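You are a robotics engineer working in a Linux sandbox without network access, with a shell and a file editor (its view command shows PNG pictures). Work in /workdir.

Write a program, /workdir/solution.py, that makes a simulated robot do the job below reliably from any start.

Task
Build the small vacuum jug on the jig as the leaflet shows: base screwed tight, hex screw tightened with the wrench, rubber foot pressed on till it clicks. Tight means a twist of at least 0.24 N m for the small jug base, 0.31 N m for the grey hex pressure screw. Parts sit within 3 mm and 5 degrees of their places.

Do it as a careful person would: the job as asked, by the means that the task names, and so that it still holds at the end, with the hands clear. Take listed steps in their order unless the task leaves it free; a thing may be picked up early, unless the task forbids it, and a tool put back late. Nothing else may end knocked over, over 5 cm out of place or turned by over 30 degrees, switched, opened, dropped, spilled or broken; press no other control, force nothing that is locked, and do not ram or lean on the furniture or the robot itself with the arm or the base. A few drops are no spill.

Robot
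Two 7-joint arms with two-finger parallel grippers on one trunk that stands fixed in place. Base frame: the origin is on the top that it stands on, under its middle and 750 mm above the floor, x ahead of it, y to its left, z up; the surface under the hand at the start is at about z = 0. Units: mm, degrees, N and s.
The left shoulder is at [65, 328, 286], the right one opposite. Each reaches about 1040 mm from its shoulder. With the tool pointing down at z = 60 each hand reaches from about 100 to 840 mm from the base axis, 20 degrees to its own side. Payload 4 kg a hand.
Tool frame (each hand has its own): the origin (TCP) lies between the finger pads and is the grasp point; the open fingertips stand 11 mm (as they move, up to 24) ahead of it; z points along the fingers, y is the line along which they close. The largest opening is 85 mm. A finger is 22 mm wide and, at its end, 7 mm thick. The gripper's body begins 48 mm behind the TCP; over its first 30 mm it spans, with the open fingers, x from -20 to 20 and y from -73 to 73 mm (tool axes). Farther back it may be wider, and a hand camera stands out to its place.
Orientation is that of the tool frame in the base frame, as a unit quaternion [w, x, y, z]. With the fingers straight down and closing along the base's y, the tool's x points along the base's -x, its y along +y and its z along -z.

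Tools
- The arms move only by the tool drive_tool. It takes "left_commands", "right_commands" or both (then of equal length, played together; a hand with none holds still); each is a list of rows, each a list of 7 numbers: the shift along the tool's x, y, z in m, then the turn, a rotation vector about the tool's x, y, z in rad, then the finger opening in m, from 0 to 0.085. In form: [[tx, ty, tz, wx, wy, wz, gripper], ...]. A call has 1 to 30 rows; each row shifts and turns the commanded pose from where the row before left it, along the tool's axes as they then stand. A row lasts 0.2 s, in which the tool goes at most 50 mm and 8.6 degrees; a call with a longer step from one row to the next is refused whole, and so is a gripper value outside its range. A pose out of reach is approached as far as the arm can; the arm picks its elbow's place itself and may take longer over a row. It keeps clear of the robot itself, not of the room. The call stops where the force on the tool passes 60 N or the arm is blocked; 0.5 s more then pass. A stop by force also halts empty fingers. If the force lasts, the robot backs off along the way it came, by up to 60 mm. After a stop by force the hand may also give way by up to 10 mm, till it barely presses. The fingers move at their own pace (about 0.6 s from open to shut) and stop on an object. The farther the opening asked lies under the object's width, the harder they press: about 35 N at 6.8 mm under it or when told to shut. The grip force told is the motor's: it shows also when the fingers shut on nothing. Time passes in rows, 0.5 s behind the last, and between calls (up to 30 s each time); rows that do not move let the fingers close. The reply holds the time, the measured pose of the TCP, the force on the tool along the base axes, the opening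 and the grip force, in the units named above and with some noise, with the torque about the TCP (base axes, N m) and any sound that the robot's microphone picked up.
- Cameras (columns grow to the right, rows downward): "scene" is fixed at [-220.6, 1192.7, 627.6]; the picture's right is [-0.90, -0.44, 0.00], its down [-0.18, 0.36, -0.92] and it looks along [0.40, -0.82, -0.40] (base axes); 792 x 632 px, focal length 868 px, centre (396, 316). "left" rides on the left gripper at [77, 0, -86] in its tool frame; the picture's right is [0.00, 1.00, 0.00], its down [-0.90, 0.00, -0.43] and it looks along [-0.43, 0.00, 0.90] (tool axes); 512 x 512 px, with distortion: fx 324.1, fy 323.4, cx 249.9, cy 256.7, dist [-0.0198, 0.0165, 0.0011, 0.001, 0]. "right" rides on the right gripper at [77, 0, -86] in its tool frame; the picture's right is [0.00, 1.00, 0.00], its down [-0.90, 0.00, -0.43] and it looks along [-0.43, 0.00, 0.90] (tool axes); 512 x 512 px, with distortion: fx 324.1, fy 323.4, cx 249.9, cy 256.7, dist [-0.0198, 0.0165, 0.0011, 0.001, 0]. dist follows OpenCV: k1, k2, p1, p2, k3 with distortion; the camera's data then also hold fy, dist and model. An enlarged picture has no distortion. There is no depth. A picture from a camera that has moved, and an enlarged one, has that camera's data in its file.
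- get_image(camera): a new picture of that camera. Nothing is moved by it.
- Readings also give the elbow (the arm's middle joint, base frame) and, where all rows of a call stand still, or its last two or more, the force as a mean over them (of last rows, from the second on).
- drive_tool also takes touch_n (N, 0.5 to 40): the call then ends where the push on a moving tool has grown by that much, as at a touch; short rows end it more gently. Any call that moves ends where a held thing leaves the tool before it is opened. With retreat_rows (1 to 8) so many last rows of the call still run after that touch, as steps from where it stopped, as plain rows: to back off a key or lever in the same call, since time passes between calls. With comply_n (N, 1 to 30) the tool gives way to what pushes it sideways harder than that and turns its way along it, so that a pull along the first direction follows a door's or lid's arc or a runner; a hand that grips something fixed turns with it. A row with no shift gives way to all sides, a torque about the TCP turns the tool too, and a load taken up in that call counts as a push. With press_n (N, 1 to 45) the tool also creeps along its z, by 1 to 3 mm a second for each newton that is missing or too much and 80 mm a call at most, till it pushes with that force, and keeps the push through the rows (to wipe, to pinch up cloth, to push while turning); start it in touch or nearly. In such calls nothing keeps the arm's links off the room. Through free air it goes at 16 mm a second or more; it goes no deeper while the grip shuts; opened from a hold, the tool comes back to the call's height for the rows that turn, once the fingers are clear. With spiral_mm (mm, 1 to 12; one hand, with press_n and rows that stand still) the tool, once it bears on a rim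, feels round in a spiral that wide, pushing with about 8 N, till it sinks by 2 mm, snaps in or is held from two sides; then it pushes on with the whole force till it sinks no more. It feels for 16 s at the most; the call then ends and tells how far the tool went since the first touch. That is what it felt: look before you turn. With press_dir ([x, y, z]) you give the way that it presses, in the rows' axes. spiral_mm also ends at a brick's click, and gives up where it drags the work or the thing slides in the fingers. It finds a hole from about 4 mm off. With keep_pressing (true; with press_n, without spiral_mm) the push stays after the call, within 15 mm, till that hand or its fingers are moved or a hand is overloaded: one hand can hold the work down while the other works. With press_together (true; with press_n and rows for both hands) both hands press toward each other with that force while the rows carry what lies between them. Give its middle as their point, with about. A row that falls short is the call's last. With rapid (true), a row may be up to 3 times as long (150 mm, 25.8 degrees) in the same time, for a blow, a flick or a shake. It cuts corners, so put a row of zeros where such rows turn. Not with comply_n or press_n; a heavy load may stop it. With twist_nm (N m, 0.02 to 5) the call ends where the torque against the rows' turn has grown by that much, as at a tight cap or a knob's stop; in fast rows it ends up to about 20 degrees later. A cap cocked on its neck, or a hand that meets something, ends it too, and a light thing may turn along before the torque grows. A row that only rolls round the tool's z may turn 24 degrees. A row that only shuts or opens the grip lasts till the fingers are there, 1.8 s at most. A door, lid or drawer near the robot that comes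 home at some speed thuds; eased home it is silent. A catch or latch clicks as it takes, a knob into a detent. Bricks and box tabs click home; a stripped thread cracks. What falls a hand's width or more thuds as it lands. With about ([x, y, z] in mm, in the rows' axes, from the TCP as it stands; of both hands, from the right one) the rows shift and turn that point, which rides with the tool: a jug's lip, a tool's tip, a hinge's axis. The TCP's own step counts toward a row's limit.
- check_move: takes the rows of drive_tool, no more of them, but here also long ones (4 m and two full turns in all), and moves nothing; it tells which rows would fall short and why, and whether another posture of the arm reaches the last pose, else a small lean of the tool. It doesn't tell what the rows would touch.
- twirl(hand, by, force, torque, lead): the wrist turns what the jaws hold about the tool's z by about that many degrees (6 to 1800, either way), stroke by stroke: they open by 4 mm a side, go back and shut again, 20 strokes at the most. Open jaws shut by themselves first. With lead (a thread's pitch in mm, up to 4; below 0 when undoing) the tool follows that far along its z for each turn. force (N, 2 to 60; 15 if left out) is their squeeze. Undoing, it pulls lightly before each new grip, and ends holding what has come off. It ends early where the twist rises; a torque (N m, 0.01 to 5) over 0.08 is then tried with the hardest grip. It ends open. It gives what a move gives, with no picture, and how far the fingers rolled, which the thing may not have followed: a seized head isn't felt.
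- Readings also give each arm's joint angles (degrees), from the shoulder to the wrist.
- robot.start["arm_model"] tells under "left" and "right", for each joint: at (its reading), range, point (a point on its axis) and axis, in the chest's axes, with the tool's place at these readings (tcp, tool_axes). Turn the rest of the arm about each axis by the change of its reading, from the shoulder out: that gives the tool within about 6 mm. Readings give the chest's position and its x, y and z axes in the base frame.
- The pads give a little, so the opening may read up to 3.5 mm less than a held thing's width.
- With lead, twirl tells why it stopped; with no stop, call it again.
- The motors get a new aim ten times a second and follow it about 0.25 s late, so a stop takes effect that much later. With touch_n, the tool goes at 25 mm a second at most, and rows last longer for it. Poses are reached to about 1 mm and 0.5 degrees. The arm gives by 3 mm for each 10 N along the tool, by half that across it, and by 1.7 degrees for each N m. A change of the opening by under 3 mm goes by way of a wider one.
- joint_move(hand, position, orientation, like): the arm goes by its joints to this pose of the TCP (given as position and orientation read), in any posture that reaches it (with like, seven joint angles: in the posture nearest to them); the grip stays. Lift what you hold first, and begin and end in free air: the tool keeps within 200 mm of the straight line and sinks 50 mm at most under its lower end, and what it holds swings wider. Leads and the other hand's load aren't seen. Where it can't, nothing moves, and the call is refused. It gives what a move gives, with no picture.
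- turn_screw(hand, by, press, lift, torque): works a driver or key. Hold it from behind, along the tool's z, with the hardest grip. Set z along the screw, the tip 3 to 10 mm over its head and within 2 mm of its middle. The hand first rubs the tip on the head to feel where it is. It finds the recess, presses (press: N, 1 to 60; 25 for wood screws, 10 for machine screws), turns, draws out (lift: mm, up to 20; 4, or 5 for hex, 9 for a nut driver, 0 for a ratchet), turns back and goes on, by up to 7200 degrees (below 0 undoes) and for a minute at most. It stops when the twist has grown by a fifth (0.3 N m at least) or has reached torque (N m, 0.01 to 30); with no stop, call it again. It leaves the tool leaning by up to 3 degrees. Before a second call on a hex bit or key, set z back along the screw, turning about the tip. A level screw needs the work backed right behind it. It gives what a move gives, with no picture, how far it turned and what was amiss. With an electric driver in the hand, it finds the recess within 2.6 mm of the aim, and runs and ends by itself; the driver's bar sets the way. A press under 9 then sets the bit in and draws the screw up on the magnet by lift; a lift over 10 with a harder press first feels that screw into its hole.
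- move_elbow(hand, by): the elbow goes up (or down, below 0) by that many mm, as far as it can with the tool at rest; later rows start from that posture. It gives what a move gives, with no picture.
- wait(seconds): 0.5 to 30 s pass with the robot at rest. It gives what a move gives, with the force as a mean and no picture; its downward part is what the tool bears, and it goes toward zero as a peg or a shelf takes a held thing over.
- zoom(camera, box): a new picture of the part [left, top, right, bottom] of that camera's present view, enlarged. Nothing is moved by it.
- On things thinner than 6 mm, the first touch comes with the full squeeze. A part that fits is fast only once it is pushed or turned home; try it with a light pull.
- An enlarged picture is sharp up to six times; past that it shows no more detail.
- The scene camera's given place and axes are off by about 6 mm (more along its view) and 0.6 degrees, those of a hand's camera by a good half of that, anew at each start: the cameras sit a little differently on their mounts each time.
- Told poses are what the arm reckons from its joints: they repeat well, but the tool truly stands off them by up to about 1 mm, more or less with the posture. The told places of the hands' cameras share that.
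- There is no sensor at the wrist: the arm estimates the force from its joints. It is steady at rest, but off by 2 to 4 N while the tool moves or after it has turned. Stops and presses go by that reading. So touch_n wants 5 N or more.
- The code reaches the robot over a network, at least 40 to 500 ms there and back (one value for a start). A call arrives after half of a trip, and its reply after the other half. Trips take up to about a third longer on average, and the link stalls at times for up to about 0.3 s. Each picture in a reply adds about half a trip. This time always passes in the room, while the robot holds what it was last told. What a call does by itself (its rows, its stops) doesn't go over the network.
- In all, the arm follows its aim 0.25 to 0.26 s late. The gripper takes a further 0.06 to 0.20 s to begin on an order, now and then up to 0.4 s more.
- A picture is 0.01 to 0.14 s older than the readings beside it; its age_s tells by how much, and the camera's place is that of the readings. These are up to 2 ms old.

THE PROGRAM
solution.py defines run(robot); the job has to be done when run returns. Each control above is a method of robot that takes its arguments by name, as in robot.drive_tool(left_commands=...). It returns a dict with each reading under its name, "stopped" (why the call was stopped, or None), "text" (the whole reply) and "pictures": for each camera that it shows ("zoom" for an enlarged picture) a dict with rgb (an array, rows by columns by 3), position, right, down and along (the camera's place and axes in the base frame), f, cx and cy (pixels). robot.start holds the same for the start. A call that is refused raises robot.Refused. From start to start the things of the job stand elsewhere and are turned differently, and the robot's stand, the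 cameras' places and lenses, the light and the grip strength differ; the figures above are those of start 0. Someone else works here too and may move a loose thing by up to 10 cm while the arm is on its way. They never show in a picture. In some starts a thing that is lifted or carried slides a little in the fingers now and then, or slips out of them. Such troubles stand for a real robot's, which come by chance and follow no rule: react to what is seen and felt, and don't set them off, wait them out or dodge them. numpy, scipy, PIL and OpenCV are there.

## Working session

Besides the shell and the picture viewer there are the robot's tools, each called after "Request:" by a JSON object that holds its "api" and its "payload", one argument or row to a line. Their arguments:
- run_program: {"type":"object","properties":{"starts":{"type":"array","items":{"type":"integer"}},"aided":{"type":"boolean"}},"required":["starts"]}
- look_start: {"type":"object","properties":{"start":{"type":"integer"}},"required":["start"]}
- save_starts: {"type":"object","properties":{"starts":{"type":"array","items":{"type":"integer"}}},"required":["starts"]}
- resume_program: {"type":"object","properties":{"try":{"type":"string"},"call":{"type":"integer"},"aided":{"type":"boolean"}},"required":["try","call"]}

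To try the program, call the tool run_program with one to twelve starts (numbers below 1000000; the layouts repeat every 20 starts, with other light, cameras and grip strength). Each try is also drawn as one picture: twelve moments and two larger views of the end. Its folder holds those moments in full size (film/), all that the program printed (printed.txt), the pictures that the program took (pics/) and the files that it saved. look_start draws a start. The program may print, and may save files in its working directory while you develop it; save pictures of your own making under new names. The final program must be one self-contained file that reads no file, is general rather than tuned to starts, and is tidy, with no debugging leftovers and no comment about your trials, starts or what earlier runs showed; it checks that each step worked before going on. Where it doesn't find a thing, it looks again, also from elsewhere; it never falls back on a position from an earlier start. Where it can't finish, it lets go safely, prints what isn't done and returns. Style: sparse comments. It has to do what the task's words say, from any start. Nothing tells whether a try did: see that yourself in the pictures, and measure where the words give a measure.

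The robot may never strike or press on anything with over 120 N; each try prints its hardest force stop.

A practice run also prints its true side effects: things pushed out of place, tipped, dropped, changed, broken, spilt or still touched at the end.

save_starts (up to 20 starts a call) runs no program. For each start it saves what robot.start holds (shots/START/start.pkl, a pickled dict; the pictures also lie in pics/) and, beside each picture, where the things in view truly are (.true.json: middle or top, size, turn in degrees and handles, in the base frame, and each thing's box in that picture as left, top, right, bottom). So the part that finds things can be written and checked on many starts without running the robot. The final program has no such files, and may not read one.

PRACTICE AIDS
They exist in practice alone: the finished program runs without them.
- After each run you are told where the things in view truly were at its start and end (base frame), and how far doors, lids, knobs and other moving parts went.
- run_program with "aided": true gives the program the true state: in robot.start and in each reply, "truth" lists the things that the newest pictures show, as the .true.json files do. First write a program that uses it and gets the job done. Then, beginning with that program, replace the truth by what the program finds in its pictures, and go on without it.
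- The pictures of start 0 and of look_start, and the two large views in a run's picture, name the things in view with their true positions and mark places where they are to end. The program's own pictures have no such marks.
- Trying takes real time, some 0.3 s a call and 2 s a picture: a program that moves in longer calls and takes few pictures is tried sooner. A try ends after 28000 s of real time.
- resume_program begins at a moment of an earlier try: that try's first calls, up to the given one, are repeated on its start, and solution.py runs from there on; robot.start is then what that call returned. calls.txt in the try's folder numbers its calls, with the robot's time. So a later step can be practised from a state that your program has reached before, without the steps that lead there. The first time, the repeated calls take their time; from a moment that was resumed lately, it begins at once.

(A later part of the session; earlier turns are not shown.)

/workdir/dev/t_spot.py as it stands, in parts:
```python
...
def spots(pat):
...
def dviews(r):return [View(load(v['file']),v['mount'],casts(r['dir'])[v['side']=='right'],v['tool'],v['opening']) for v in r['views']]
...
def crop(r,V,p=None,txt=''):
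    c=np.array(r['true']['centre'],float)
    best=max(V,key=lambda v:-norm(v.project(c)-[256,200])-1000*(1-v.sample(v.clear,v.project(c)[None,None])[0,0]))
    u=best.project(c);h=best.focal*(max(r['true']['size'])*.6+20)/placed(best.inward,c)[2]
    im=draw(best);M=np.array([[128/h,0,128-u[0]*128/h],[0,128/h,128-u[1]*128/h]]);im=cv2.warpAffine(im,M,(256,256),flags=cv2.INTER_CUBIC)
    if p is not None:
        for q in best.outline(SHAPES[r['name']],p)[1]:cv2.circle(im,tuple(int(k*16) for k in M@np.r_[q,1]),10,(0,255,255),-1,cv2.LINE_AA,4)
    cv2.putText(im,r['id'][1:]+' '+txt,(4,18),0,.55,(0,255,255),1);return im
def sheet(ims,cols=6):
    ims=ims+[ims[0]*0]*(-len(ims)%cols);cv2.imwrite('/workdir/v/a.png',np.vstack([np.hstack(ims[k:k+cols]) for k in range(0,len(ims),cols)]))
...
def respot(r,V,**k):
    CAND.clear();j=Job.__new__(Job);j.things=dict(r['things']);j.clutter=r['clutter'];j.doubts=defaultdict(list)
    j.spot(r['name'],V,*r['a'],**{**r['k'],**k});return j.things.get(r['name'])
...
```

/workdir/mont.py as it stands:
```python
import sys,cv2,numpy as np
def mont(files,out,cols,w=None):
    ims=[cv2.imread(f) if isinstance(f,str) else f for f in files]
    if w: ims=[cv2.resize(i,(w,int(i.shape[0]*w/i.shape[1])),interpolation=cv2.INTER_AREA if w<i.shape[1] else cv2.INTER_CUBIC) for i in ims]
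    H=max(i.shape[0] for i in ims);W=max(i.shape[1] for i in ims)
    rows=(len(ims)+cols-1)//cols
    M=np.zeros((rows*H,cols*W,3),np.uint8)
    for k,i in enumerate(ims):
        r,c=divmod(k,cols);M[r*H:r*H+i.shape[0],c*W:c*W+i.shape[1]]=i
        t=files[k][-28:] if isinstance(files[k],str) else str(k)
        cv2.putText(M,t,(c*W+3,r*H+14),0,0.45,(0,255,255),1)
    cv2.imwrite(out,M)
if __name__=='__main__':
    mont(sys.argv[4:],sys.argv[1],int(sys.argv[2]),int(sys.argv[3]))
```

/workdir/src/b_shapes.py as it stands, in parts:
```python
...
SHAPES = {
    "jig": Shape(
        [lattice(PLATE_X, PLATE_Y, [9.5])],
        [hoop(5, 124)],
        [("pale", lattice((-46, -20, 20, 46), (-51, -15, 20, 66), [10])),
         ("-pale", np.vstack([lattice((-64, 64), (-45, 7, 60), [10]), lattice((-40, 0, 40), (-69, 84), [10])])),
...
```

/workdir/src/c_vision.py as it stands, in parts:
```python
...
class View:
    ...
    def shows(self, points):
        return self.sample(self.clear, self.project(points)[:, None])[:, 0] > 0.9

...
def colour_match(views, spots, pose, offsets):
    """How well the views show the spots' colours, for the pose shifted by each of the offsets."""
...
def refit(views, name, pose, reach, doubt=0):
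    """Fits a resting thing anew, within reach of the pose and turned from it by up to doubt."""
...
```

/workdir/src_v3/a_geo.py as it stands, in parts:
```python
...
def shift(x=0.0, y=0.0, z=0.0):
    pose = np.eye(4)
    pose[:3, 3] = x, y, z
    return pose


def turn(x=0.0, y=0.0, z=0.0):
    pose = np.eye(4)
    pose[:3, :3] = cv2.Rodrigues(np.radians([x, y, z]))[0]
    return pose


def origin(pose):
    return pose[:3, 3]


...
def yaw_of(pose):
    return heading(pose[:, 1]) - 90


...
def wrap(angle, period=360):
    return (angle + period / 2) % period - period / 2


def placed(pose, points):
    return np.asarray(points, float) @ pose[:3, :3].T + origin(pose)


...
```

```bash
cd /workdir && cat src/a_geo.py src/b_shapes.py
```

```text
"""Builds the small vacuum jug on its jig. Lengths in mm, angles in degrees, poses as 4 x 4 matrices."""
from collections import defaultdict
from contextlib import suppress
from dataclasses import dataclass
from functools import cache, partial
from itertools import product

import cv2
import numpy as np
from numpy.linalg import inv, norm
from scipy.ndimage import maximum_filter1d, uniform_filter1d
from scipy.optimize import least_squares
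from scipy.spatial.transform import Rotation


# Geometry

def shift(x=0.0, y=0.0, z=0.0):
    pose = np.eye(4)
    pose[:3, 3] = x, y, z
    return pose


def turn(x=0.0, y=0.0, z=0.0):
    pose = np.eye(4)
    pose[:3, :3] = cv2.Rodrigues(np.radians([x, y, z]))[0]
    return pose


def origin(pose):
    return pose[:3, 3]


def heading(vector):
    return np.degrees(np.arctan2(vector[1], vector[0]))


def yaw_of(pose):
    return heading(pose[:, 1]) - 90


def tilt_of(pose):
    return np.degrees(np.arccos(np.clip(pose[2, 2], -1, 1)))


def upright(pose):
    return tilt_of(pose) < 8


def sideways(pose):
    return 8 <= tilt_of(pose) < 170


def wrap(angle, period=360):
    return (angle + period / 2) % period - period / 2


def placed(pose, points):
    return np.asarray(points, float) @ pose[:3, :3].T + origin(pose)


def nudged(pose, step):
    """Shifts a pose and turns it about its own origin, both in base axes."""
    return shift(*(origin(pose) + step[:3])) @ turn(*step[3:6]) @ shift(*-origin(pose)) @ pose


def step_between(first, second):
    spin = Rotation.from_matrix(second[:3, :3] @ first[:3, :3].T).as_rotvec(degrees=True)
    return np.r_[origin(second) - origin(first), spin]


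def alike(first, second):
    return norm(origin(first) - origin(second)) < 25 and abs(tilt_of(first) - tilt_of(second)) < 20


def ramp(value, zero, one):
    return np.clip((value - zero) / (one - zero), 0, 1)


def hoop(radius, z, count=48):
    angle = np.linspace(0, 2 * np.pi, count, endpoint=False)
    return np.c_[radius * np.cos(angle), radius * np.sin(angle), np.full(count, z)]


def disc(radius, z):
    return np.vstack([hoop(radius, z, 12), hoop(radius / 2, z, 6)])


def lathe(*profile, count=48):
    return np.vstack([hoop(radius, z, count) for radius, z in profile])


def depth_within(solid, points):
    """How far each point lies within the solid's footprint; below 0 outside it."""
    hull = cv2.convexHull(solid[:, :2].astype(np.float32))
    return np.array([cv2.pointPolygonTest(hull, (x, y), True) for x, y, _ in points])


def lattice(*axes):
    return np.stack(np.meshgrid(*axes, indexing="ij"), -1).reshape(-1, len(axes)).astype(float)


# What things look like

@dataclass
class Shape:
    """A thing standing on its origin: convex solids, rims seen from above, and spots with their colours."""
    solids: list
    rims: list
    spots: list
    least: float = 0.0  # score that a sighting needs
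    period: int = 0
    under: tuple = ()  # rims seen from below


HANDLE = np.array([[x, y, z] for x in (-6.5, 6.5) for y, z in
                   ((28, 8), (50, 12), (59, 20), (61, 32), (61, 48), (54.5, 65), (36, 85))])
SPOUT = np.array([[side * x, y, z] for side in (-1, 1) for x, y, z in ((9, -26, 0), (5, -36, 0), (2, -38.5, 0), (3, -28, 22))])
BAR = placed(shift(z=65) @ turn(y=90), lathe(*[(7, z) for z in range(-100, 101, 10)], count=24))
PINS = np.array([[-11.8, 42.3, 0], [11.8, 42.3, 0]])
PLATE_X, PLATE_Y = (-54.5, 54.5), (-59.4, 74.4)

SHAPES = {
    "jig": Shape(
        [lattice(PLATE_X, PLATE_Y, [9.5])],
        [hoop(5, 124)],
        [("pale", lattice((-46, -20, 20, 46), (-51, -15, 20, 66), [10])),
         ("-pale", np.vstack([lattice((-64, 64), (-45, 7, 60), [10]), lattice((-40, 0, 40), (-69, 84), [10])])),
         ("pin", PINS + [0, 0, 24])], 0.05, 360),
    "shell": Shape(
        [lathe((23.2, 0), (28.2, 22), (35.7, 87), (36, 95), (31.5, 106.5)), HANDLE, SPOUT],
        [hoop(31, 106.5)],
        [("dark", np.vstack([hoop(27, 106, 12), disc(22, 30)])), ("black", disc(26, 106)),
         ("-dark", hoop(55, 70, 16)), ("dark", np.array([[0, 46, 70], [0, 56, 50], [0, 59, 30], [0, 52, 10]]))],
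        0.05, 360),
    "ring": Shape(
        [lathe((20.4, 0), (21.5, 1), (21.5, 4.8), (20.4, 6))],
        [hoop(12.25, 4.8)],
        [("pale", hoop(17, 6, 12)), ("-pale", disc(6, 6))], 0.1),
    "liner": Shape(
        [lathe((17.5, 14), (26, 32), (28.5, 45), (28.5, 105), (25.5, 116), (21, 121), (11, 125)),
         lathe((16.5, 0), (16.5, 14))],
        [hoop(2, 131.5)],
        [("pale", disc(18, 119)), ("-plain", disc(12, 121)), ("-pale", hoop(40, 105, 16))], 0.06),
    "cushion": Shape(
        [lathe((21.5, -0.5), (21.5, 9.5), (17, 14.5))],
        [hoop(17, 14.5)],
        [("red", disc(15, 14)), ("bench", hoop(32, 7, 16))], 0.08, under=(hoop(5, 0),)),
    "base": Shape(
        [lathe((34, 0), (35.7, 4), (35.7, 16), (34.7, 34), (30, 46), (26, 52)),
         lathe((25.5, 52), (25.5, 72), (24.7, 75.7))],
        [hoop(22.7, 75.7), hoop(9.5, 69)],
        [("charcoal", np.vstack([hoop(19, 75, 10), hoop(30, 15, 10)])), ("-dark", hoop(48, 30, 16))], 0.08),
    "screw": Shape(
        [lathe((15.4, 11), (15.4, 22), count=6), lathe((8, 0), (9, 2), (9, 11))],
        [hoop(15.4, 22, 6)],
        [("pale", disc(9, 22)), ("bench", hoop(25, 15, 16))], 0.15, 60, under=(hoop(8, 0),)),
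    "wrench": Shape(
        [BAR, lathe((20.3, 0), (21.3, 1), (21.3, 30)), lathe((18.3, 30), (18.3, 61))],
        [hoop(14.6, 61.7)],
        [("pale", lattice(np.linspace(-92, 92, 14), [0], [66])),
         ("-pale", np.vstack([lattice((-80, -45, 45, 80), (-18, 18), [65]), lattice((-112, 112), (-3, 3), [65])]))],
        0.09, 180, under=(hoop(20, 0), hoop(16, 0, 6))),
    "foot": Shape(
        [lathe((28.5, 0.3), (29, 6), (29, 19), (27.2, 21.8))],
        [hoop(27.2, 21.8)],
        [("pale", disc(23, 22)), ("plain", disc(14, 22)), ("bench", hoop(40, 11, 16))], 0.14,
        under=(hoop(26, 0), hoop(23, 15))),
}

# How a fallen part may lie, as its tilt and its spin about its own axis; on its side comes first.
FALLS = {"shell": [(83, -22), (83, 202)], "liner": [(90, 0)], "cushion": [(90, 0), (180, 0)], "base": [(102, 0)],
         "screw": [(90, 90), (61, 90), (180, 90)], "wrench": [(95, 90), (150, 90)], "foot": [(90, 0), (180, 0)]}


def toppled(name, tilt, spin):
    """The stance of a thing that has fallen over, with spots within and around its footprint."""
    shape = SHAPES[name]
    rest = turn(y=tilt) @ turn(z=spin) @ shift(z=-shape.solids[0][:, 2].mean())
    rest[2, 3] -= placed(rest, np.vstack(shape.solids))[:, 2].min()
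    solids = [placed(rest, solid) for solid in shape.solids]
    cells = np.random.default_rng(0).permutation(lattice(range(-120, 121, 3), range(-120, 121, 3), [0]))
    depths = np.array([depth_within(solid, cells) for solid in solids])
    cells[:, 2] = np.array([solid[:, 2].mean() for solid in solids])[depths.argmax(0)]
    inner = placed(inv(rest), cells[depths[0] > 0.35 * depths[0].max()][:32])
    outer = placed(inv(rest), cells[abs(depths.max(0) + 9) < 6][:48])
    around = [("bench", outer)]
    if name == "wrench":
        around = [("bench", outer[side * outer[:, 2] > side * 62]) for side in (-1, 1)] + [("-bench", disc(8, 7))]
    return rest, [(shape.spots[0][0], inner), *around], 360 if sideways(rest) else shape.period


@cache
def stances(name):
    """The ways a thing may rest, each as its pose at the base origin, its spots and its period of turning."""
    shape = SHAPES[name]
    found = [(np.eye(4), shape.spots, shape.period)]
    if name == "ring":
        found.append((shift(z=34), shape.spots + [("blue", disc(6, 8))], 0))
    return found + [toppled(name, tilt, spin) for tilt, spin in FALLS.get(name, [])]
```

```bash
cd /workdir && cat src/d_arm.py; cat dev/shim.py | head -120
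```

```text
# Arms

UPPER_ARM, FOREARM, HAND = 420.8, 314.4, 309.7
WIDE_OPEN = 85
BERTH = 20
CAMERA = shift(77, 0, -86) @ turn(y=-25.5) @ turn(z=90)
ROBOT = np.vstack([lathe((62, 900), (25, 900)) + shoulder * [1, 1, 0] for shoulder in SHOULDERS.values()]
                  + [hoop(52, 45), lattice(range(-115, 70, 10), (-30, 0, 30), [110])]
                  + [hoop(22, z, 12) + [10 - 0.23 * z, 0, 0] for z in range(150, 800, 50)])


class Trouble(Exception):
    """A step did not work out and may be tried again."""


class Blocked(Trouble):
    """The hand or its fingers did not get where they were sent."""


class Lost(Trouble):
    """The held thing has left the fingers."""


def pointing(yaw, lean=0.0):
    """The tool turned downward; a positive lean lowers its camera's side."""
    return turn(z=yaw) @ turn(y=180 - lean)


def clearance(tool, opening, obstacles):
    """The gap between hand and forearm, taken as spheres, and obstacle points that each stand for a column."""
    tip, half = fingertip(opening), opening / 2
    finger = np.array([[-6, half + 3, tip - 5, 5], [6, half + 3, tip - 5, 5], [0, half + 4, tip - 24, 12],
                       [0, half + 12, tip - 48, 17], [0, 32 + half / 2, -63, 21]])
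    body = np.array([[78, 0, -98, 26], [60, 0, -160, 40], [0, 0, -80, 27], [0, 0, -115, 46], [0, 0, -140, 50],
                     [0, 0, -180, 52], [0, 0, -235, 54], [0, 0, -HAND, 65]])
    spheres = np.vstack([finger, finger * [1, -1, 1, 1], body])
    centres = placed(tool, spheres[:, :3])
    apart = centres[:, None] - obstacles
    forearm = norm(apart[-1, obstacles[:, 2] <= TALLEST] + [0, 0, 125], axis=1).min(initial=1e3) - 160
    apart[..., 2] = np.maximum(apart[..., 2], 0)
    over_bench = centres[-len(body):, 2] - body[:, 3]
    return min((norm(apart, axis=2).min(1, initial=1e3) - spheres[:, 3]).min(), over_bench.min(), forearm)


class Arm:
    def __init__(self, robot, side):
        self.robot, self.side = robot, side
        self.shoulder = SHOULDERS[side]
        self.outward = 1 if side == "left" else -1
        self.neighbours = ROBOT[norm((ROBOT - self.shoulder)[:, :2], axis=1) > 100]
        self.lens = robot.start["pictures"][side]
        self.mount, self.cast = np.zeros(6), np.zeros(3)
        self.clutter = self.fence = np.zeros((0, 3))
        self.jig = None
        self.jaws = WIDE_OPEN
        self.load_width = None
        self.heard = ""
        self.note(robot.start)

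    def note(self, reply):
        self.tool = shift(*reply[f"{self.side}_position"])
        self.tool[:3, :3] = Rotation.from_quat(np.roll(reply[f"{self.side}_orientation"], -1)).as_matrix()
        self.opening = reply[f"{self.side}_opening"]
        self.twist = reply[f"{self.side}_moment"][2]
        self.joints = reply[f"{self.side}_joint angles"]
        self.heard += "".join(line for line in reply["text"].splitlines() if line.startswith("heard"))

    def facing(self, point):
        """The tool's yaw over a point at which the wrist is in the middle of its roll."""
        return heading(point - self.shoulder) + 180

    def span(self, point):
        return norm((point - self.shoulder)[:2])

    def posture(self, tool):
        wrist = placed(tool, [0, 0, -HAND]) - self.shoulder
        bend = np.arccos(np.clip((wrist @ wrist - UPPER_ARM ** 2 - FOREARM ** 2) / (2 * UPPER_ARM * FOREARM), -1, 1))
        rise = np.arctan2(norm(wrist[:2]), wrist[2]) - np.arctan2(np.sin(bend), UPPER_ARM / FOREARM + np.cos(bend))
        rise, bend = np.degrees([rise, bend])
        rest = inv(turn(z=heading(wrist)) @ turn(y=rise + bend)) @ tool @ turn(z=180)
        swivel, pitch, roll = Rotation.from_matrix(rest[:3, :3]).as_euler("ZYZ", degrees=True)
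        return [-self.outward * heading(wrist), rise, 0.0, bend, self.outward * swivel, pitch, self.outward * roll]

    def polar(self, tool):
        """The wrist's bearing and distance from the shoulder, and the tool's height, roll and lean."""
        wrist = placed(tool, [0, 0, -HAND]) - self.shoulder
        roll = wrap(yaw_of(tool) - heading(wrist) - 180)
        return np.array([heading(wrist), norm(wrist[:2]), tool[2, 3], roll, heading(-tool[2, 2::-2])])

    def from_polar(self, bearing, distance, height, roll=0.0, lean=0.0):
        tool = pointing(bearing + 180 + roll, lean)
        x, y, _ = self.shoulder + placed(turn(z=bearing), [distance, 0, 0]) + HAND * tool[:3, 2]
        return shift(x, y, height) @ tool

    def waypoint(self, bearing, distance, height, roll=0.0, lean=0.0, berth=BERTH):
        """Like from_polar, but drawn in toward the shoulder where the robot or the room is in the way."""
        tool = self.from_polar(bearing, distance, height, roll, lean)
        if distance > 160 and clearance(tool, WIDE_OPEN, np.vstack([self.neighbours, self.fence])) < berth:
            return self.waypoint(bearing, distance - 10, height, roll, lean, berth)
        return tool

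    def strain(self, tool):
        """How awkward a pose is for the arm; infinite if out of its reach."""
        if tool[2, 2] > -0.3 or abs(tool[2, 1]) > 0.2 or self.span(origin(tool)) > 720:
            return np.inf
        bearing, distance, _, roll, lean = self.polar(tool)
        _, _, _, bend, swivel, pitch, twirl = self.posture(tool)
        if not (28 < bend < 141 and pitch < 112 and abs(swivel) < 110 and abs(twirl) < 150
                and abs(roll) < 130 and distance > 130 and abs(bearing) < 150 and lean < 63):
            return np.inf
        return ((distance - 380) / 150) ** 2 + (roll / 80) ** 4 + (bearing / 90) ** 4 + abs(lean) / 9 + (lean / 55) ** 4

    def drive(self, path, pace=40.0, spin=8.0, **options):
        """Goes through the poses, by at most pace and spin a row; tells whether something stopped it."""
        rows, at = [], self.tool
        for goal in path:
            step = step_between(at, goal)
            count = int(max(norm(step[:3]) / pace, norm(step[3:]) / spin)) + 1
            for _ in range(count):
                row = step_between(np.eye(4), inv(at) @ nudged(at, step / count))
                rows.append(np.r_[row[:3] / 1000, np.radians(row[3:]), self.jaws / 1000].tolist())
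                at = nudged(at, step / count)
        for first in range(0, len(rows), 30):
            reply = self.robot.drive_tool(**{f"{self.side}_commands": rows[first:first + 30]}, **options)
            self.note(reply)
            if self.load_width and self.opening < self.load_width - 6:
                self.load_width = None
                raise Lost("a part slipped out of the fingers")
            if reply["stopped"]:
                return True
        return False

    def reach(self, goal, path=(), **options):
        """Like drive, but corrects what is left over and insists on arriving."""
        stopped = self.drive([*path, goal], **options)
        if not stopped and norm(step_between(self.tool, goal)) > 1.5:
            self.drive([goal], **options)
        if norm(step_between(self.tool, goal)) > 4:
            raise Blocked(f"the {self.side} hand did not get where it was sent")

    def rise(self, height, **options):
        if self.tool[2, 3] < height - 2:
            self.drive([shift(z=height - self.tool[2, 3]) @ self.tool], **options)

    def arc(self, goal, height, berth):
        """A swing about the shoulder that bulges past the straight line no more than it must."""
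        start, end = self.polar(self.tool), self.polar(goal)
        start[2], end[2] = max(start[2], height), max(end[2], height)
        way = abs(end - start)
        count = int(max(np.hypot(way[0] * 9, norm(way[1:3])) / 36, (way[0] + way[3] + way[4]) / 7.5)) + 2
        points, chord = np.linspace(start, end, count)[1:], np.linspace(origin(self.tool), origin(goal), count)[1:]
        bulge = [self.span(origin(self.from_polar(*point))) - self.span(straight) for point, straight in zip(points, chord)]
        points[:, 1] -= np.maximum(np.minimum(bulge, points[:, 1] - 280), 0)
        return [self.waypoint(*point, berth) for point in points[:-1]] + [self.from_polar(*end)]

    def travel(self, goal, skyline, gap, berth=BERTH):
        """Goes up a gap over the skyline and any clutter on the way, swings about the shoulder and comes down."""
        track = np.array([origin(tool)[:2] for tool in self.arc(goal, skyline + gap, berth)])
        passed = norm(self.clutter[:, None, :2] - track, axis=2).min(1) < 100
        height = self.clutter[passed, 2].max(initial=skyline) + gap
        self.rise(height)
        *path, above = self.arc(goal, height, berth)
        self.reach(above, path)
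        if goal[2, 3] < height:
            self.reach(goal, touch_n=12)

    def roll_to(self, goal):
        self.drive([self.tool @ turn(z=part * (self.polar(self.tool)[3] - self.polar(goal)[3])) for part in (0.5, 1)],
                   spin=23)

    def set_jaws(self, opening):
        self.jaws = float(np.clip(opening, 0, WIDE_OPEN))
        self.note(self.robot.drive_tool(**{f"{self.side}_commands": [[0.0] * 6 + [self.jaws / 1000]]}))

    def close_on(self, width):
        self.set_jaws(width - 10)
        if abs(self.opening - width) > 2.5:
            self.set_jaws(width + 16)
            raise Blocked("the fingers did not close on the part")
        self.load_width = width

    def let_go(self):
        self.load_width = None
        self.set_jaws(self.jaws + 22)

    def steady_twist(self):
        readings = []
        for _ in range(3):
            self.note(self.robot.wait(seconds=1.0))
            readings.append(self.twist)
        return np.mean(readings)

    def look(self, point=None, radius=None):
        """The camera's whole view, or the part of it around a point."""
        half, middle = 256, np.array([256, 256])
        if point is not None:
            seen = placed(inv(self.tool @ CAMERA), point)
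            half = int(np.clip(self.lens["f"] * radius / seen[2], 60, 256))
            middle = self.lens["f"] * seen[:2] / seen[2] + [self.lens["cx"], self.lens["cy"]]
        middle = np.clip(middle, half, 512 - half).astype(int)
        reply = self.robot.zoom(camera=self.side, box=np.r_[middle - half, middle + half].tolist())
        return View(reply["pictures"]["zoom"], self.mount, self.cast, self.tool, self.opening)

    def lookout(self, bearing, distance=256, height=390):
        return self.waypoint(self.outward * bearing, distance, height, lean=-10)

    def unfold(self):
        """Brings the arm from any high pose to its parking place, elbow up."""
        bearing, distance, _, roll, lean = self.polar(self.tool)
        self.drive([self.from_polar(bearing, min(distance, 340), 400, roll, lean)])
        goal = self.lookout(30)
        quaternion = np.roll(Rotation.from_matrix(goal[:3, :3]).as_quat(), 1)
        try:
            self.note(self.robot.joint_move(hand=self.side, position=origin(goal).tolist(),
                                            orientation=quaternion.tolist(), like=np.array(self.posture(goal)).tolist()))
        except self.robot.Refused:
            self.travel(goal, 350, 40)

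    def park(self):
        if norm(step_between(self.tool, self.lookout(30))) > 10:
            self.travel(self.lookout(30), 250, 40)
            if abs(self.joints[2]) > 25:
                self.unfold()

    def look_around(self, point, radius):
        """Views of the bench around a point from three sides."""
        bearing, distance = np.clip(heading(point - self.shoulder), -130, 130), np.clip(self.span(point) - 60, 240, 540)
        self.jaws, views = WIDE_OPEN, []
        for side in (-1, 0, 1):
            self.travel(self.waypoint(bearing + side * np.degrees(120 / distance), distance, 330, 30 * side), 250, 50)
            views.append(self.look(point, radius))
        return views

    def sweep(self, bearings=(-72, -38, -4, 30), **stand):
        self.jaws, views = WIDE_OPEN, []
        for bearing in bearings:
            self.travel(self.lookout(bearing, **stand), 250, 50)
            views.append(self.look())
        return views




# ---- dev shim
import pickle as _pk, json as _js, traceback as _tb, time as _tm
np.set_printoptions(suppress=True,precision=1,linewidth=200,floatmode='fixed')
_N={'small jug shell':'shell','small seal ring':'ring','small glass liner':'liner','red rubber cushion':'cushion','small jug base':'base','grey hex pressure screw':'screw','grey rubber foot':'foot','bench socket wrench':'wrench'}
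class _G: ops=[];elbow=999;tw=[];strokes=[];pecks={};rel={};pos={};T={};T0={};log=[];zooms=0;recs=[];calls=0;t=0;depth=0;job=None;last=None;notes=[]
def _log(*a): _G.log.append(f"[{_G.calls} {_G.t:.0f}s] "+' '*_G.depth+' '.join(str(x) for x in a))
def _true(n):
    t=_G.T.get(n)
    return f"T{n[:3]}{[int(c) for c in t['centre']]} y{t['yaw']:.0f} t{t['tilt']} z{t['foot_top_z'][0]:.0f}" if t else ''
def _p(T): return f"{origin(T)} y{heading(T[:,2]) if sideways(T) else yaw_of(T):.1f} t{tilt_of(T):.0f}"
class _Robot:
    def __init__(s,r): s.r=r;s.start=r.start;s.Refused=r.Refused;s.see(r.start)
    def see(s,rep):
        if 'truth' in rep:
            for t in (rep['truth']['things'] if isinstance(rep['truth'],dict) else rep['truth']):
                _G.T[_N.get(t['name'],t['name'])]=t;_G.T0.setdefault(t['name'],t)
        _G.t=rep.get('time',_G.t)
        j=_G.job
        if 'truth' in rep and j:
            for t in (rep['truth']['things'] if isinstance(rep['truth'],dict) else rep['truth']):
                n=_N.get(t['name'],t['name']);c=np.array(t['centre'],float)
                if n==j.held:
                    if j.arm.side+'_position' in rep:
                        T=shift(*rep[j.arm.side+'_position']);T[:3,:3]=Rotation.from_quat(np.roll(rep[j.arm.side+'_orientation'],-1)).as_matrix()
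                        rel=np.r_[placed(inv(T),c),t['tilt']]
                        if n in _G.rel and norm((rel-_G.rel[n])[:3])>2.4:_log('SLIDE',n,rel-_G.rel[n],'tool',origin(T));_G.notes.append(f'slide {n} {(rel-_G.rel[n]).round().astype(int)}');_G.rel[n]=rel
                        _G.rel.setdefault(n,rel)
                    _G.pos.pop(n,None)
                else:
                    _G.rel.pop(n,None)
                    if n in _G.pos and norm(c-_G.pos[n])>4 and c[2]<75 and not j.arm.load_width:_log('MOVED',n,c-_G.pos[n],_true(n),'tool',origin(j.arm.tool));_G.notes.append(f'moved {n} {norm(c-_G.pos[n]):.0f}')
                    _G.pos[n]=c
    def __getattr__(s,n):
        def f(**k):
            _G.calls+=1
            if _tm.process_time()-_G.t0>700: raise RuntimeError('cpu')
            rep=getattr(s.r,n)(**k);s.see(rep);_G.zooms+=n=='zoom'
            known=('position','orientation','wrist_force','moment','opening','grip_force','joint angles','elbow','chest','time:','joints allow','mean force','stops so far')
            if n=='wait':_G.tw.append(rep[_G.job.arm.side+'_moment'][2])
            if n!='zoom':
                _G.last=rep;_G.ops.append(rep.get(_G.job.arm.side+'_opening'))
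                for h in ('left','right'):
                    if h+'_elbow' in rep and rep[h+'_elbow'][2]<_G.elbow:
                        _G.elbow=rep[h+'_elbow'][2]
                        if _G.elbow<300:_log('ELBOW',h,rep[h+'_elbow'],rep[h+'_position'],rep[h+'_joint angles'])
                ex=[l.split('; the commanded')[0][:200].replace('the force on the tool changed by as much as was asked','touch').replace('the torque grew by the amount asked','twist').replace('stopped in row ','r').replace(' (left hand)','').replace(' (right hand)','') for l in rep['text'].split('\n') if not any(q in l.split(':')[0]+':' for q in known)]
                if ex and _G.job:
                    h=_G.job.arm.side;_log('!',ex,rep[h+'_position'],'F',rep[h+'_wrist_force'],'Mz',rep[h+'_moment'][2],'op',rep[h+'_opening'],_true(_G.job.held))
            return rep
        return f
def _wrap(cls,name,after=None):
    f=getattr(cls,name)
    def g(s,*a,**k):
        _G.depth+=1
        try: r=f(s,*a,**k)
        except Trouble as e: _G.depth-=1;_log('EXC',name,a[:1] if a and isinstance(a[0],str) else '',repr(e),_G.ops[-2:] if name=='close_on' else '');raise
        _G.depth-=1
        if after: after(s,r,*a,**k)
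        return r
    setattr(cls,name,g)
def _rec(kind,s,n,before,after): _G.recs.append(dict(kind=kind,name=n,zoom=_G.zooms-1,mount=s.arm.mount,opening=s.arm.opening,side=s.arm.side,tool=s.arm.tool,before=before,after=after,true=_G.T.get(n)))
_em=edge_match
def edge_match(*a):
    r=_em(*a);_G.fit=r;return r
_sight=Job.sight
def _s(s,n,*a,**k):
    b=s.things[n].copy();r=_sight(s,n,*a,**k);_rec('sight',s,n,b,_G.fit);_log('sight',n,r,f'{_G.fit[1]:.2f}',_p(_G.fit[0]),'d',step_between(b,_G.fit[0])[[0,1,2,5]],_true(n),'z#',_G.zooms-1);return r
Job.sight=_s
_cg=Job.check_grip
def _c(s,*a,**k):
    n=s.held;b=s.arm.tool@s.grip;_G.fits=[]
    try: r=_cg(s,*a,**k)
    except Trouble: _rec('hand',s,n,b,(b,0));_log('inhand FAIL',n,[int(100*q[1]) for q in _G.fits],_true(n),'z#',_G.zooms-1);raise
    _rec('hand',s,n,b,(s.arm.tool@s.grip,max(q[1] for q in _G.fits)));R=turn(z=-yaw_of(s.arm.tool))[:3,:3]
    f=lambda p:np.r_[R@step_between(b,p)[:3],(R@step_between(b,p)[3:])[1:]]
    _log('inhand',n,_p(b),[int(100*q[1]) for q in _G.fits],'used',f(s.arm.tool@s.grip),_true(n),'z#',_G.zooms-1);return r
_ft=fit;_G.fits=[]
def fit(*a):
    r=_ft(*a);_G.fits.append(r);return r
Job.check_grip=_c
_wrap(Job,'measure_jig',lambda s,r,a,*b:_log('jig',a.side,_p(a.jig),a.mount.round(2).tolist()))
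_lk=Arm.look
def _l(s,*a):
    v=_lk(s,*a);v.rec=dict(zoom=_G.zooms-1,mount=s.mount,tool=s.tool,opening=s.opening,side=s.side);return v
Arm.look=_l
_sp=Job.sightings;_G.spots=[]
def _spot(s,n,views,near,radius,strictness,fallen=True):
    _G.cand=[];th={q:p.copy() for q,p in s.things.items()};r=_sp(s,n,views,near,radius,strictness,fallen)
    _G.spots.append(dict(name=n,views=[v.rec for v in views],a=(near,radius) if strictness<1 else (),k=dict(strictness=strictness,fallen=fallen),things=th,clutter=s.clutter,doubts=list(s.doubts[n]),true=_G.T.get(n),found=r[0] if r else None))
    _log('spot',n,radius,_p(r[0]) if r else None,[f'{100*c[0]:.0f}t{tilt_of(c[1]):.0f}' for c in _G.cand[:4]],_true(n),'#',len(_G.spots)-1);return r
Job.sightings=_spot
_wrap(Job,'plan',lambda s,r,n,p,*a:p is s.things[n] and (_log('plan',n,f'{r.cost:.1f}',r.arm.side,'pick',r.arm.polar(s.things[n]@inv(r.grip)),'place',r.arm.polar(r.target@inv(r.grip)),_p(r.target)) if r.arm else _log('plan',n,None)))
_wrap(Job,'route',lambda s,r,n,*a:r[1] or _G.notes.append(f'via {n} {tilt_of(s.things[n]):.0f}>{tilt_of(r[0].target):.0f}'))
_wrap(Job,'set_down',lambda s,r,p:_log('set',_p(p),[_true(n) for n in s.things if s.things[n] is p]))
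_wrap(Job,'take',lambda s,r,n,*a:_log('took',n,'op',s.arm.opening,np.array(s.arm.joints).round().astype(int),_true(n)))
_wrap(Job,'free_hand',lambda s,r:_log('freed'))
_wrap(Job,'pick',lambda s,r,n,*a,**k:_log('picked',n,'op',s.arm.opening,'gf',_G.last[s.arm.side+'_grip_force'],np.array(s.arm.joints).round().astype(int)))
_wrap(Job,'lower',lambda s,r,t,*a,**k:_log('lowered',s.held,r,origin(s.arm.tool@s.grip)-origin(t),_true(s.held)))
_wrap(Job,'stroke',lambda s,r,n,*a,**k:_G.strokes.append(n[0]+str(int(100*r))) or _log('stroke',n,np.round(r,2).tolist(),_G.tw[-6:],_true(n),_true('screw') if n=='wrench' else ''))
_wrap(Job,'feel_height',lambda s,r,n,*a:_log('top',n,round(r,1),_true(n)))
_wrap(Job,'search',lambda s,r,n,*a:_G.notes.append('search '+n))
for _n in ('reach','close_on','drive'): _wrap(Arm,_n)
_cd=candidates
def candidates(*a):
    c=list(_cd(*a));_G.cand=sorted(_G.cand+c,key=lambda p:-p[0]);return c
_ji=Job.__init__
def _init(s,r): _ji(s,r);_G.job=s
Job.__init__=_init
_run=run
def run(robot):
    t0=_G.t0=_tm.process_time()
    try: _run(_Robot(robot))
    except Exception: _log(_tb.format_exc());print(_tb.format_exc()[-400:])
    open('log.txt','w').write('\n'.join(_G.log)+'\n');_pk.dump(_G.recs,open('recs.pkl','wb'));_pk.dump(_G.spots,open('spots.pkl','wb'))
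    if _G.T0:_js.dump(_G.T0,open('truth.json','w'))
    _js.dump([a.mount.tolist() for a in _G.job.arms],open('mounts.json','w'))
    print('elbow',int(_G.elbow),'cpu',round(_tm.process_time()-t0),_G.notes,*_G.strokes)
```

```bash
cd /workdir && ls runs/033_start220 runs/033_start220/pics | head -60; head -60 runs/033_start220/printed.txt | cut -c1-220
```

```text
runs/033_start220:
calls.txt
film
film.png
log.txt
mounts.json
pics
printed.txt
recs.pkl
solution.py
spots.pkl
truth.json

runs/033_start220/pics:
000_left.json
000_left.png
000_right.json
000_right.png
000_scene.json
000_scene.png
009_zoom.json
009_zoom.png
011_zoom.json
011_zoom.png
014_zoom.json
014_zoom.png
016_zoom.json
016_zoom.png
020_zoom.json
020_zoom.png
022_zoom.json
022_zoom.png
025_zoom.json
025_zoom.png
027_zoom.json
027_zoom.png
030_zoom.json
030_zoom.png
032_zoom.json
032_zoom.png
035_zoom.json
035_zoom.png
037_zoom.json
037_zoom.png
048_zoom.json
048_zoom.png
050_zoom.json
050_zoom.png
053_zoom.json
053_zoom.png
055_zoom.json
055_zoom.png
059_zoom.json
059_zoom.png
068_zoom.json
068_zoom.png
080_zoom.json
080_zoom.png
085_zoom.json
085_zoom.png
The jug is built.
elbow 479 cpu 61 ['via liner 90>90', 'search liner', 'via liner 90>0', 'moved shell 5', 'moved shell 4', 'slide wrench [0 1 3 0]', 'slide wrench [ 0 -1  7  0]', 'slide foot [ 1  0 -3  0]'] b-3 b-2 b-2 b-10 b41 b60 s-8 w1
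```

```bash
cd /workdir && grep -n -i "shell\|jig" runs/033_start220/log.txt | cut -c1-260 | head -40; ls runs/033_start220/pics | sed -n 33,60p | tr '\n' ' '; python mont.py v/a.png 3 512 runs/033_start220/pics/{059,068,080}_zoom.png
```

```text
1:[21 47s] spot jig inf [324.0 135.2   0.0] y0.0 t0 ['29t0', '3t0', '2t0', '1t0']  # 0
2:[29 69s] jig right [324.6 139.5   0.0] y0.2 t0 [-0.78, -2.76, 1.68, 0.39, 0.06, -0.46]
3:[42 100s] jig left [325.7 139.3   0.0] y-0.0 t0 [-1.78, -2.0, -0.32, -0.14, -0.13, -0.09]
6:[42 100s] spot shell inf [306.7 242.3   0.0] y-57.4 t0 ['5t0', '3t0', '1t0', '0t0'] Tshe[295, 240, 53] y17 t0 z0 # 3
13:[42 100s]   plan shell 2.6 left pick [-19.6 261.8  94.8  12.1   0.0] place [-35.7 327.0 104.8  85.6   0.0] [325.7 139.3  10.0] y-0.0 t0
14:[45 122s]  sight shell True 0.26 [307.4 243.2   0.0] y-61.4 t0 d [ 0.7  0.9  0.0 -4.0] Tshe[295, 240, 53] y17 t0 z0 z# 16
15:[48 129s]  took shell op 71.1 [  8  14 -14 134   6  33 -14] Tshe[295, 240, 78] y17 t0 z25
16:[48 129s] picked shell op 71.1 gf 34.8 [  8  14 -14 134   6  33 -14]
17:[52 134s] inhand shell [324.6 139.9 153.9] y0.4 t0 [22, 26, 11, 10, 26, 10, 11, 8, 9, 5] used [ 2.3  0.5 -1.7 -0.7  7.5] Tshe[322, 127, 207] y82 t0 z153 z# 17
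19:[57 149s] lowered shell True [-0.4 -1.6 -1.0] Tshe[322, 127, 63] y75 t1 z9
20:[62 153s] sight shell True 0.24 [326.5 139.6  10.0] y-15.4 t0 d [  0.9   0.2   0.0 -15.6] Tshe[323, 129, 63] y75 t0 z10 z# 18
67:[195 425s] sight shell True 0.23 [326.8 139.3  10.0] y-14.0 t0 d [ 0.2 -0.3  0.0  1.4] Tshe[323, 129, 63] y75 t0 z10 z# 39
77:[273 571s]  MOVED shell [-3.0 -4.0 -2.0] Tshe[319, 150, 63] y-60 t0 z10 tool [327.1 137.2 183.9]
82:[317 628s]  MOVED shell [-3.0 -2.0 -2.0] Tshe[318, 150, 63] y-61 t0 z10 tool [326.9 139.0 182.3]
050_zoom.json 050_zoom.png 053_zoom.json 053_zoom.png 055_zoom.json 055_zoom.png 059_zoom.json 059_zoom.png 068_zoom.json 068_zoom.png 080_zoom.json 080_zoom.png 085_zoom.json 085_zoom.png 094_zoom.json 094_zoom.png 104_zoom.json 104_zoom.png 109_zoom.json 109_zoom.png 128_zoom.json 128_zoom.png 130_zoom.json 130_zoom.png 132_zoom.json 132_zoom.png 136_zoom.json 136_zoom.png 
```

View /workdir/v/a.png

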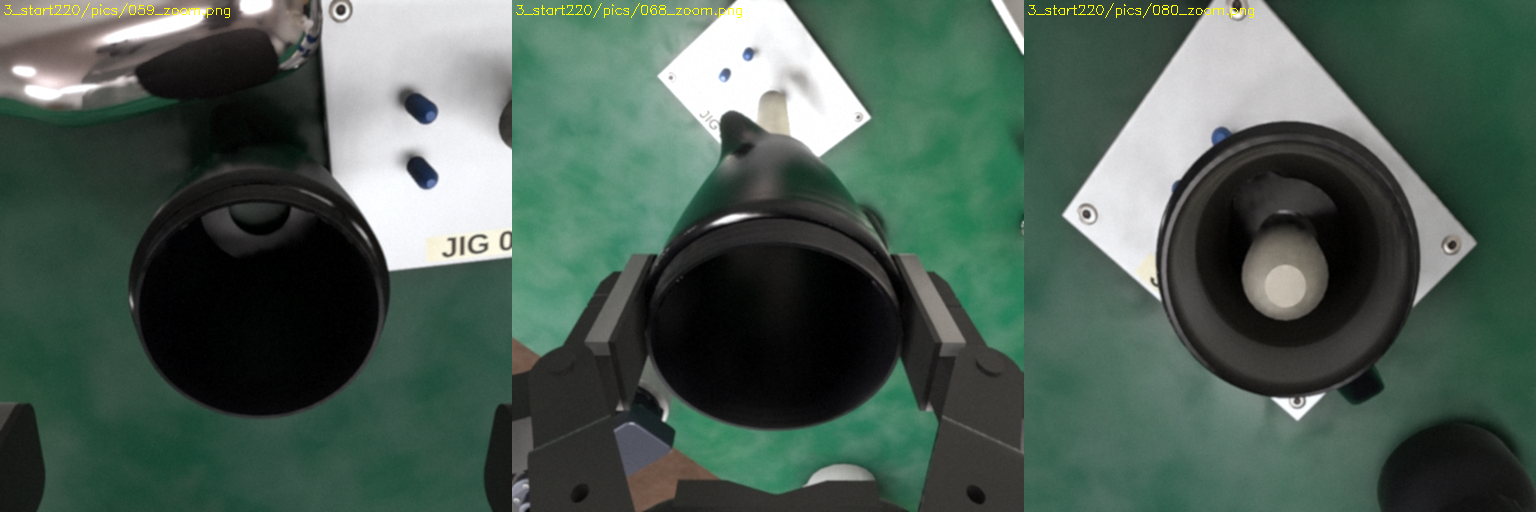

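```bash
cd /workdir && cat dev/t_spot.py; cat dev/h.py; cat dev/t_sight.py
```

```text
exec(open('/workdir/dev/h.py').read())
def spots(pat):
    out=[]
    for d in sorted(glob.glob(f'/workdir/runs/{pat}/spots.pkl')):
        dd=os.path.dirname(d);fs=sorted(glob.glob(dd+'/pics/*zoom.png'),key=lambda f:int(os.path.basename(f).split('_')[0]))
        for i,r in enumerate(pickle.load(open(d,'rb'))):
            r['id']=dd.split('/')[-1].replace('_start','/')+f'#{i}';r['dir']=dd
            if max(v['zoom'] for v in r['views'])>=len(fs):continue
            for v in r['views']:v['file']=fs[v['zoom']]
            r['kind']='survey' if not r['a'] else 'close' if r['a'][1]<100 else 'local' if r['a'][1]<1000 else 'global'
            out.append(r)
    return out
def dviews(r):return [View(load(v['file']),v['mount'],casts(r['dir'])[v['side']=='right'],v['tool'],v['opening']) for v in r['views']]
def mid(n,p):return placed(p,[0,11*(n=='shell'),PARTS[n].height/2])
def good(r,p):
    t=r['true'];tl=t['tilt'] if r['name']!='ring' else 0
    return p is not None and abs(tilt_of(p)-tl)<20 and norm(mid(r['name'],p)-t['centre'])<(8 if r['kind']=='close' else 15)
def crop(r,V,p=None,txt=''):
    c=np.array(r['true']['centre'],float)
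    best=max(V,key=lambda v:-norm(v.project(c)-[256,200])-1000*(1-v.sample(v.clear,v.project(c)[None,None])[0,0]))
    u=best.project(c);h=best.focal*(max(r['true']['size'])*.6+20)/placed(best.inward,c)[2]
    im=draw(best);M=np.array([[128/h,0,128-u[0]*128/h],[0,128/h,128-u[1]*128/h]]);im=cv2.warpAffine(im,M,(256,256),flags=cv2.INTER_CUBIC)
    if p is not None:
        for q in best.outline(SHAPES[r['name']],p)[1]:cv2.circle(im,tuple(int(k*16) for k in M@np.r_[q,1]),10,(0,255,255),-1,cv2.LINE_AA,4)
    cv2.putText(im,r['id'][1:]+' '+txt,(4,18),0,.55,(0,255,255),1);return im
def sheet(ims,cols=6):
    ims=ims+[ims[0]*0]*(-len(ims)%cols);cv2.imwrite('/workdir/v/a.png',np.vstack([np.hstack(ims[k:k+cols]) for k in range(0,len(ims),cols)]))
_cd=candidates;CAND=[]
def candidates(*a):
    c=list(_cd(*a));CAND.extend(c);CAND.sort(key=lambda p:-p[0]);return c
def respot(r,V,**k):
    CAND.clear();j=Job.__new__(Job);j.things=dict(r['things']);j.clutter=r['clutter'];j.doubts=defaultdict(list)
    j.spot(r['name'],V,*r['a'],**{**r['k'],**k});return j.things.get(r['name'])
def uniq(S):
    seen=set()
    for r in S:
        if not r['true'] or r['name']=='jig':continue
        key=(r['dir'],r['name'],r['kind'],*np.round(np.array(r['true']['centre'])/15))
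        if key not in seen and r['true']['centre'][2]>0:seen.add(key);yield r
import os;os.environ["OPENBLAS_NUM_THREADS"]="1";import cv2;cv2.setNumThreads(1)
import sys,glob,time,os;sys.path.insert(0,'/workdir/dev');sys.path.insert(0,'/workdir')
from util import load,truths,SH
from mont import mont
import json,pickle
exec(''.join(open(f).read() for f in sorted(glob.glob('/workdir/src/*.py'))))
np.set_printoptions(suppress=True,precision=2,linewidth=170)
CAM=shift(77,0,-86);CAM[:3,:3]=np.array([[0,1,0],[-.9025,0,-.4307],[-.4307,0,.9025]]).T
def view(f,mount=np.zeros(6),opening=85,cast=np.zeros(3)):
    p=load(f);T=shift(*p['position']);T[:3,:3]=np.c_[p['right'],p['down'],p['along']]
    return View(p,mount,cast,T@inv(CAM),opening)
def draw(v,name=None,pose=None,img=None,col=(0,255,255)):
    if img is None: img=(np.power(v.rgb[:,:,::-1]/255.,.6)*255*(0.75+0.25*v.clear[...,None])).astype(np.uint8).copy()
    if name:
        for u in v.outline(SHAPES[name] if isinstance(name,str) else name,pose)[1]: cv2.circle(img,tuple(int(round(k*16)) for k in u),8,col,-1,cv2.LINE_AA,4)
    return img
def tpose(n,t):
    if n=='liner' and t[3]: return shift(t[0],t[1])@turn(z=-86)@stances('liner')[1][0]
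    return shift(t[0],t[1],34 if n=='ring' else 0)@turn(z=t[2]+(90 if n=='shell' else 0))
@cache
def casts(d):
    M=np.array(json.load(open(d+'/mounts.json')));fs=sorted(glob.glob(d+'/pics/*zoom.png'),key=lambda f:int(os.path.basename(f).split('_')[0]))
    return [colour_cast([view(f,M[a]) for f in fs[12-4*a:16-4*a]],tpose('jig',truths(d)['jig'])) for a in (0,1)]
def survey(d):
    M=np.array(json.load(open(d+'/mounts.json')))
    return [view(f,M[i//4],85,casts(d)[i//4]) for i,f in enumerate(sorted(glob.glob(d+'/pics/*zoom.png'),key=lambda f:int(os.path.basename(f).split('_')[0]))[:8])]
def recs(d):
    fs=sorted(glob.glob(d+'/pics/*zoom.png'),key=lambda f:int(os.path.basename(f).split('_')[0]));R=pickle.load(open(d+'/recs.pkl','rb'))
    for r in R:r['file']=fs[r['zoom']];r['dir']=d
    return R
def rview(r): return View(load(r['file']),r['mount'],casts(r['dir'])[r['side']=='right'],r['tool'],r['opening'])
def rdraw(r,pose=None):
    v=rview(r);im=draw(v,r['name'],r['after'][0] if pose is None else pose);cv2.putText(im,f"{r['dir'].split('start')[-1]} {r['kind']} {r['zoom']} {r['after'][1]:.2f}",(40,24),0,.8,(255,255,255),2);return im
exec(open('/workdir/dev/h.py').read())
R=[r for g in sys.argv[1:] for d in sorted(glob.glob(g)) if os.path.exists(d+'/recs.pkl') for r in recs(d) if r['kind']=='sight' and r['true']]
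for n in PARTS:
    out={}
    for r in R:
        if r['name']!=n or n=='ring' and r['before'][2,3]<30:continue
        v=rview(r);p,s=refit([v],n,r['after'][0],3);c=placed(p,[0,11 if n=='shell' else 0,PARTS[n].height/2])
        ok=norm(c-r['true']['centre'])<5 and (n!='wrench' or abs(wrap(yaw_of(p)-r['true']['yaw'],180))<5)
        out.setdefault(('jug' if p[2,3]*p[2,2]>9 and n!='ring' else 'bench') if ok else 'false',[]).append(int(100*s))
        if ok: out.setdefault('off',[]).append(int(100*refit([v],n,shift(*np.random.choice([-12,12],2))@p,6)[1]))
    print(n,{k:(sorted(v)[:5],int(np.median(v))) if k in('jug','bench') else sorted(v)[-4:] for k,v in out.items()})
```

```bash
cd /workdir && cat > dev/t_yaw.py <<'EOF'
exec(open('/workdir/dev/t_spot.py').read())
S=[r for r in spots('0[123]*') if r['name']=='shell' and r['true'] and r['kind']=='survey' and r['found'] is not None]
print(len(S))
rows=[]
for r in S:
    e=wrap(yaw_of(r['found'])-r['true']['yaw']-90)
    rows.append((abs(e),r['id'],e))
print([(b,round(c)) for a,b,c in sorted(rows)[::-1][:12]])
r=[r for r in S if r['id'].startswith('033/220')][0]
V=dviews(r);p=respot(r,V)
print([(round(s,3),origin(q),round(yaw_of(q))) for s,q in CAND])
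t=shift(307,243,0)@turn(z=107)
show=[v for v in V if v.shows(placed(t,SHAPES['shell'].spots[0][1])).any()]
print(len(show))
for y in range(-180,180,15):
    q,e=refit(show,'shell',shift(307,243,0)@turn(z=y),3)
    print(y,round(yaw_of(q)),round(e,3),colour_match(show,SHAPES['shell'].spots,q,np.zeros((1,3))).round(3))
ims=[]
for v in show:
    ims.append(crop(r,[v],p));ims.append(crop(r,[v],t))
sheet(ims)
EOF
python dev/t_yaw.py
```

```text
54
[('033/220#3', -164), ('028/69#3', 2), ('032/69#3', 2), ('033/207#3', 1), ('028/38#3', -1), ('026/38#3', -1), ('028/60#3', -1), ('029/18#3', -1), ('030/18#3', -1), ('032/38#3', -1), ('028/31#3', -1), ('028/63#3', -1)]
[(np.float64(0.092), array([304.45, 239.72,   0.  ]), -252), (np.float64(0.038), array([304.44, 240.44,   0.  ]), -45), (np.float64(0.021), array([304.3 , 240.05,   0.  ]), -125), (np.float64(0.005), array([300.06, 212.13,   0.  ]), -54)]
5
-180 -181 0.189 [0.02]
-165 -173 0.19 [0.03]
-150 -159 0.179 [0.02]
-135 -124 0.192 [0.11]
-120 -122 0.198 [0.16]
-105 -114 0.18 [0.22]
-90 -89 0.181 [0.37]
-75 -75 0.189 [0.33]
-60 -55 0.22 [0.23]
-45 -53 0.216 [0.19]
-30 -41 0.201 [0.15]
-15 -5 0.189 [0.17]
0 -5 0.199 [0.16]
15 15 0.195 [0.25]
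30 19 0.186 [0.22]
45 52 0.182 [0.09]
60 55 0.186 [0.09]
75 86 0.159 [0.1]
90 -268 0.18 [0.15]
105 -252 0.214 [0.41]
120 -238 0.202 [0.17]
135 -223 0.205 [0.18]
150 -203 0.198 [0.08]
165 -203 0.195 [0.08]
```

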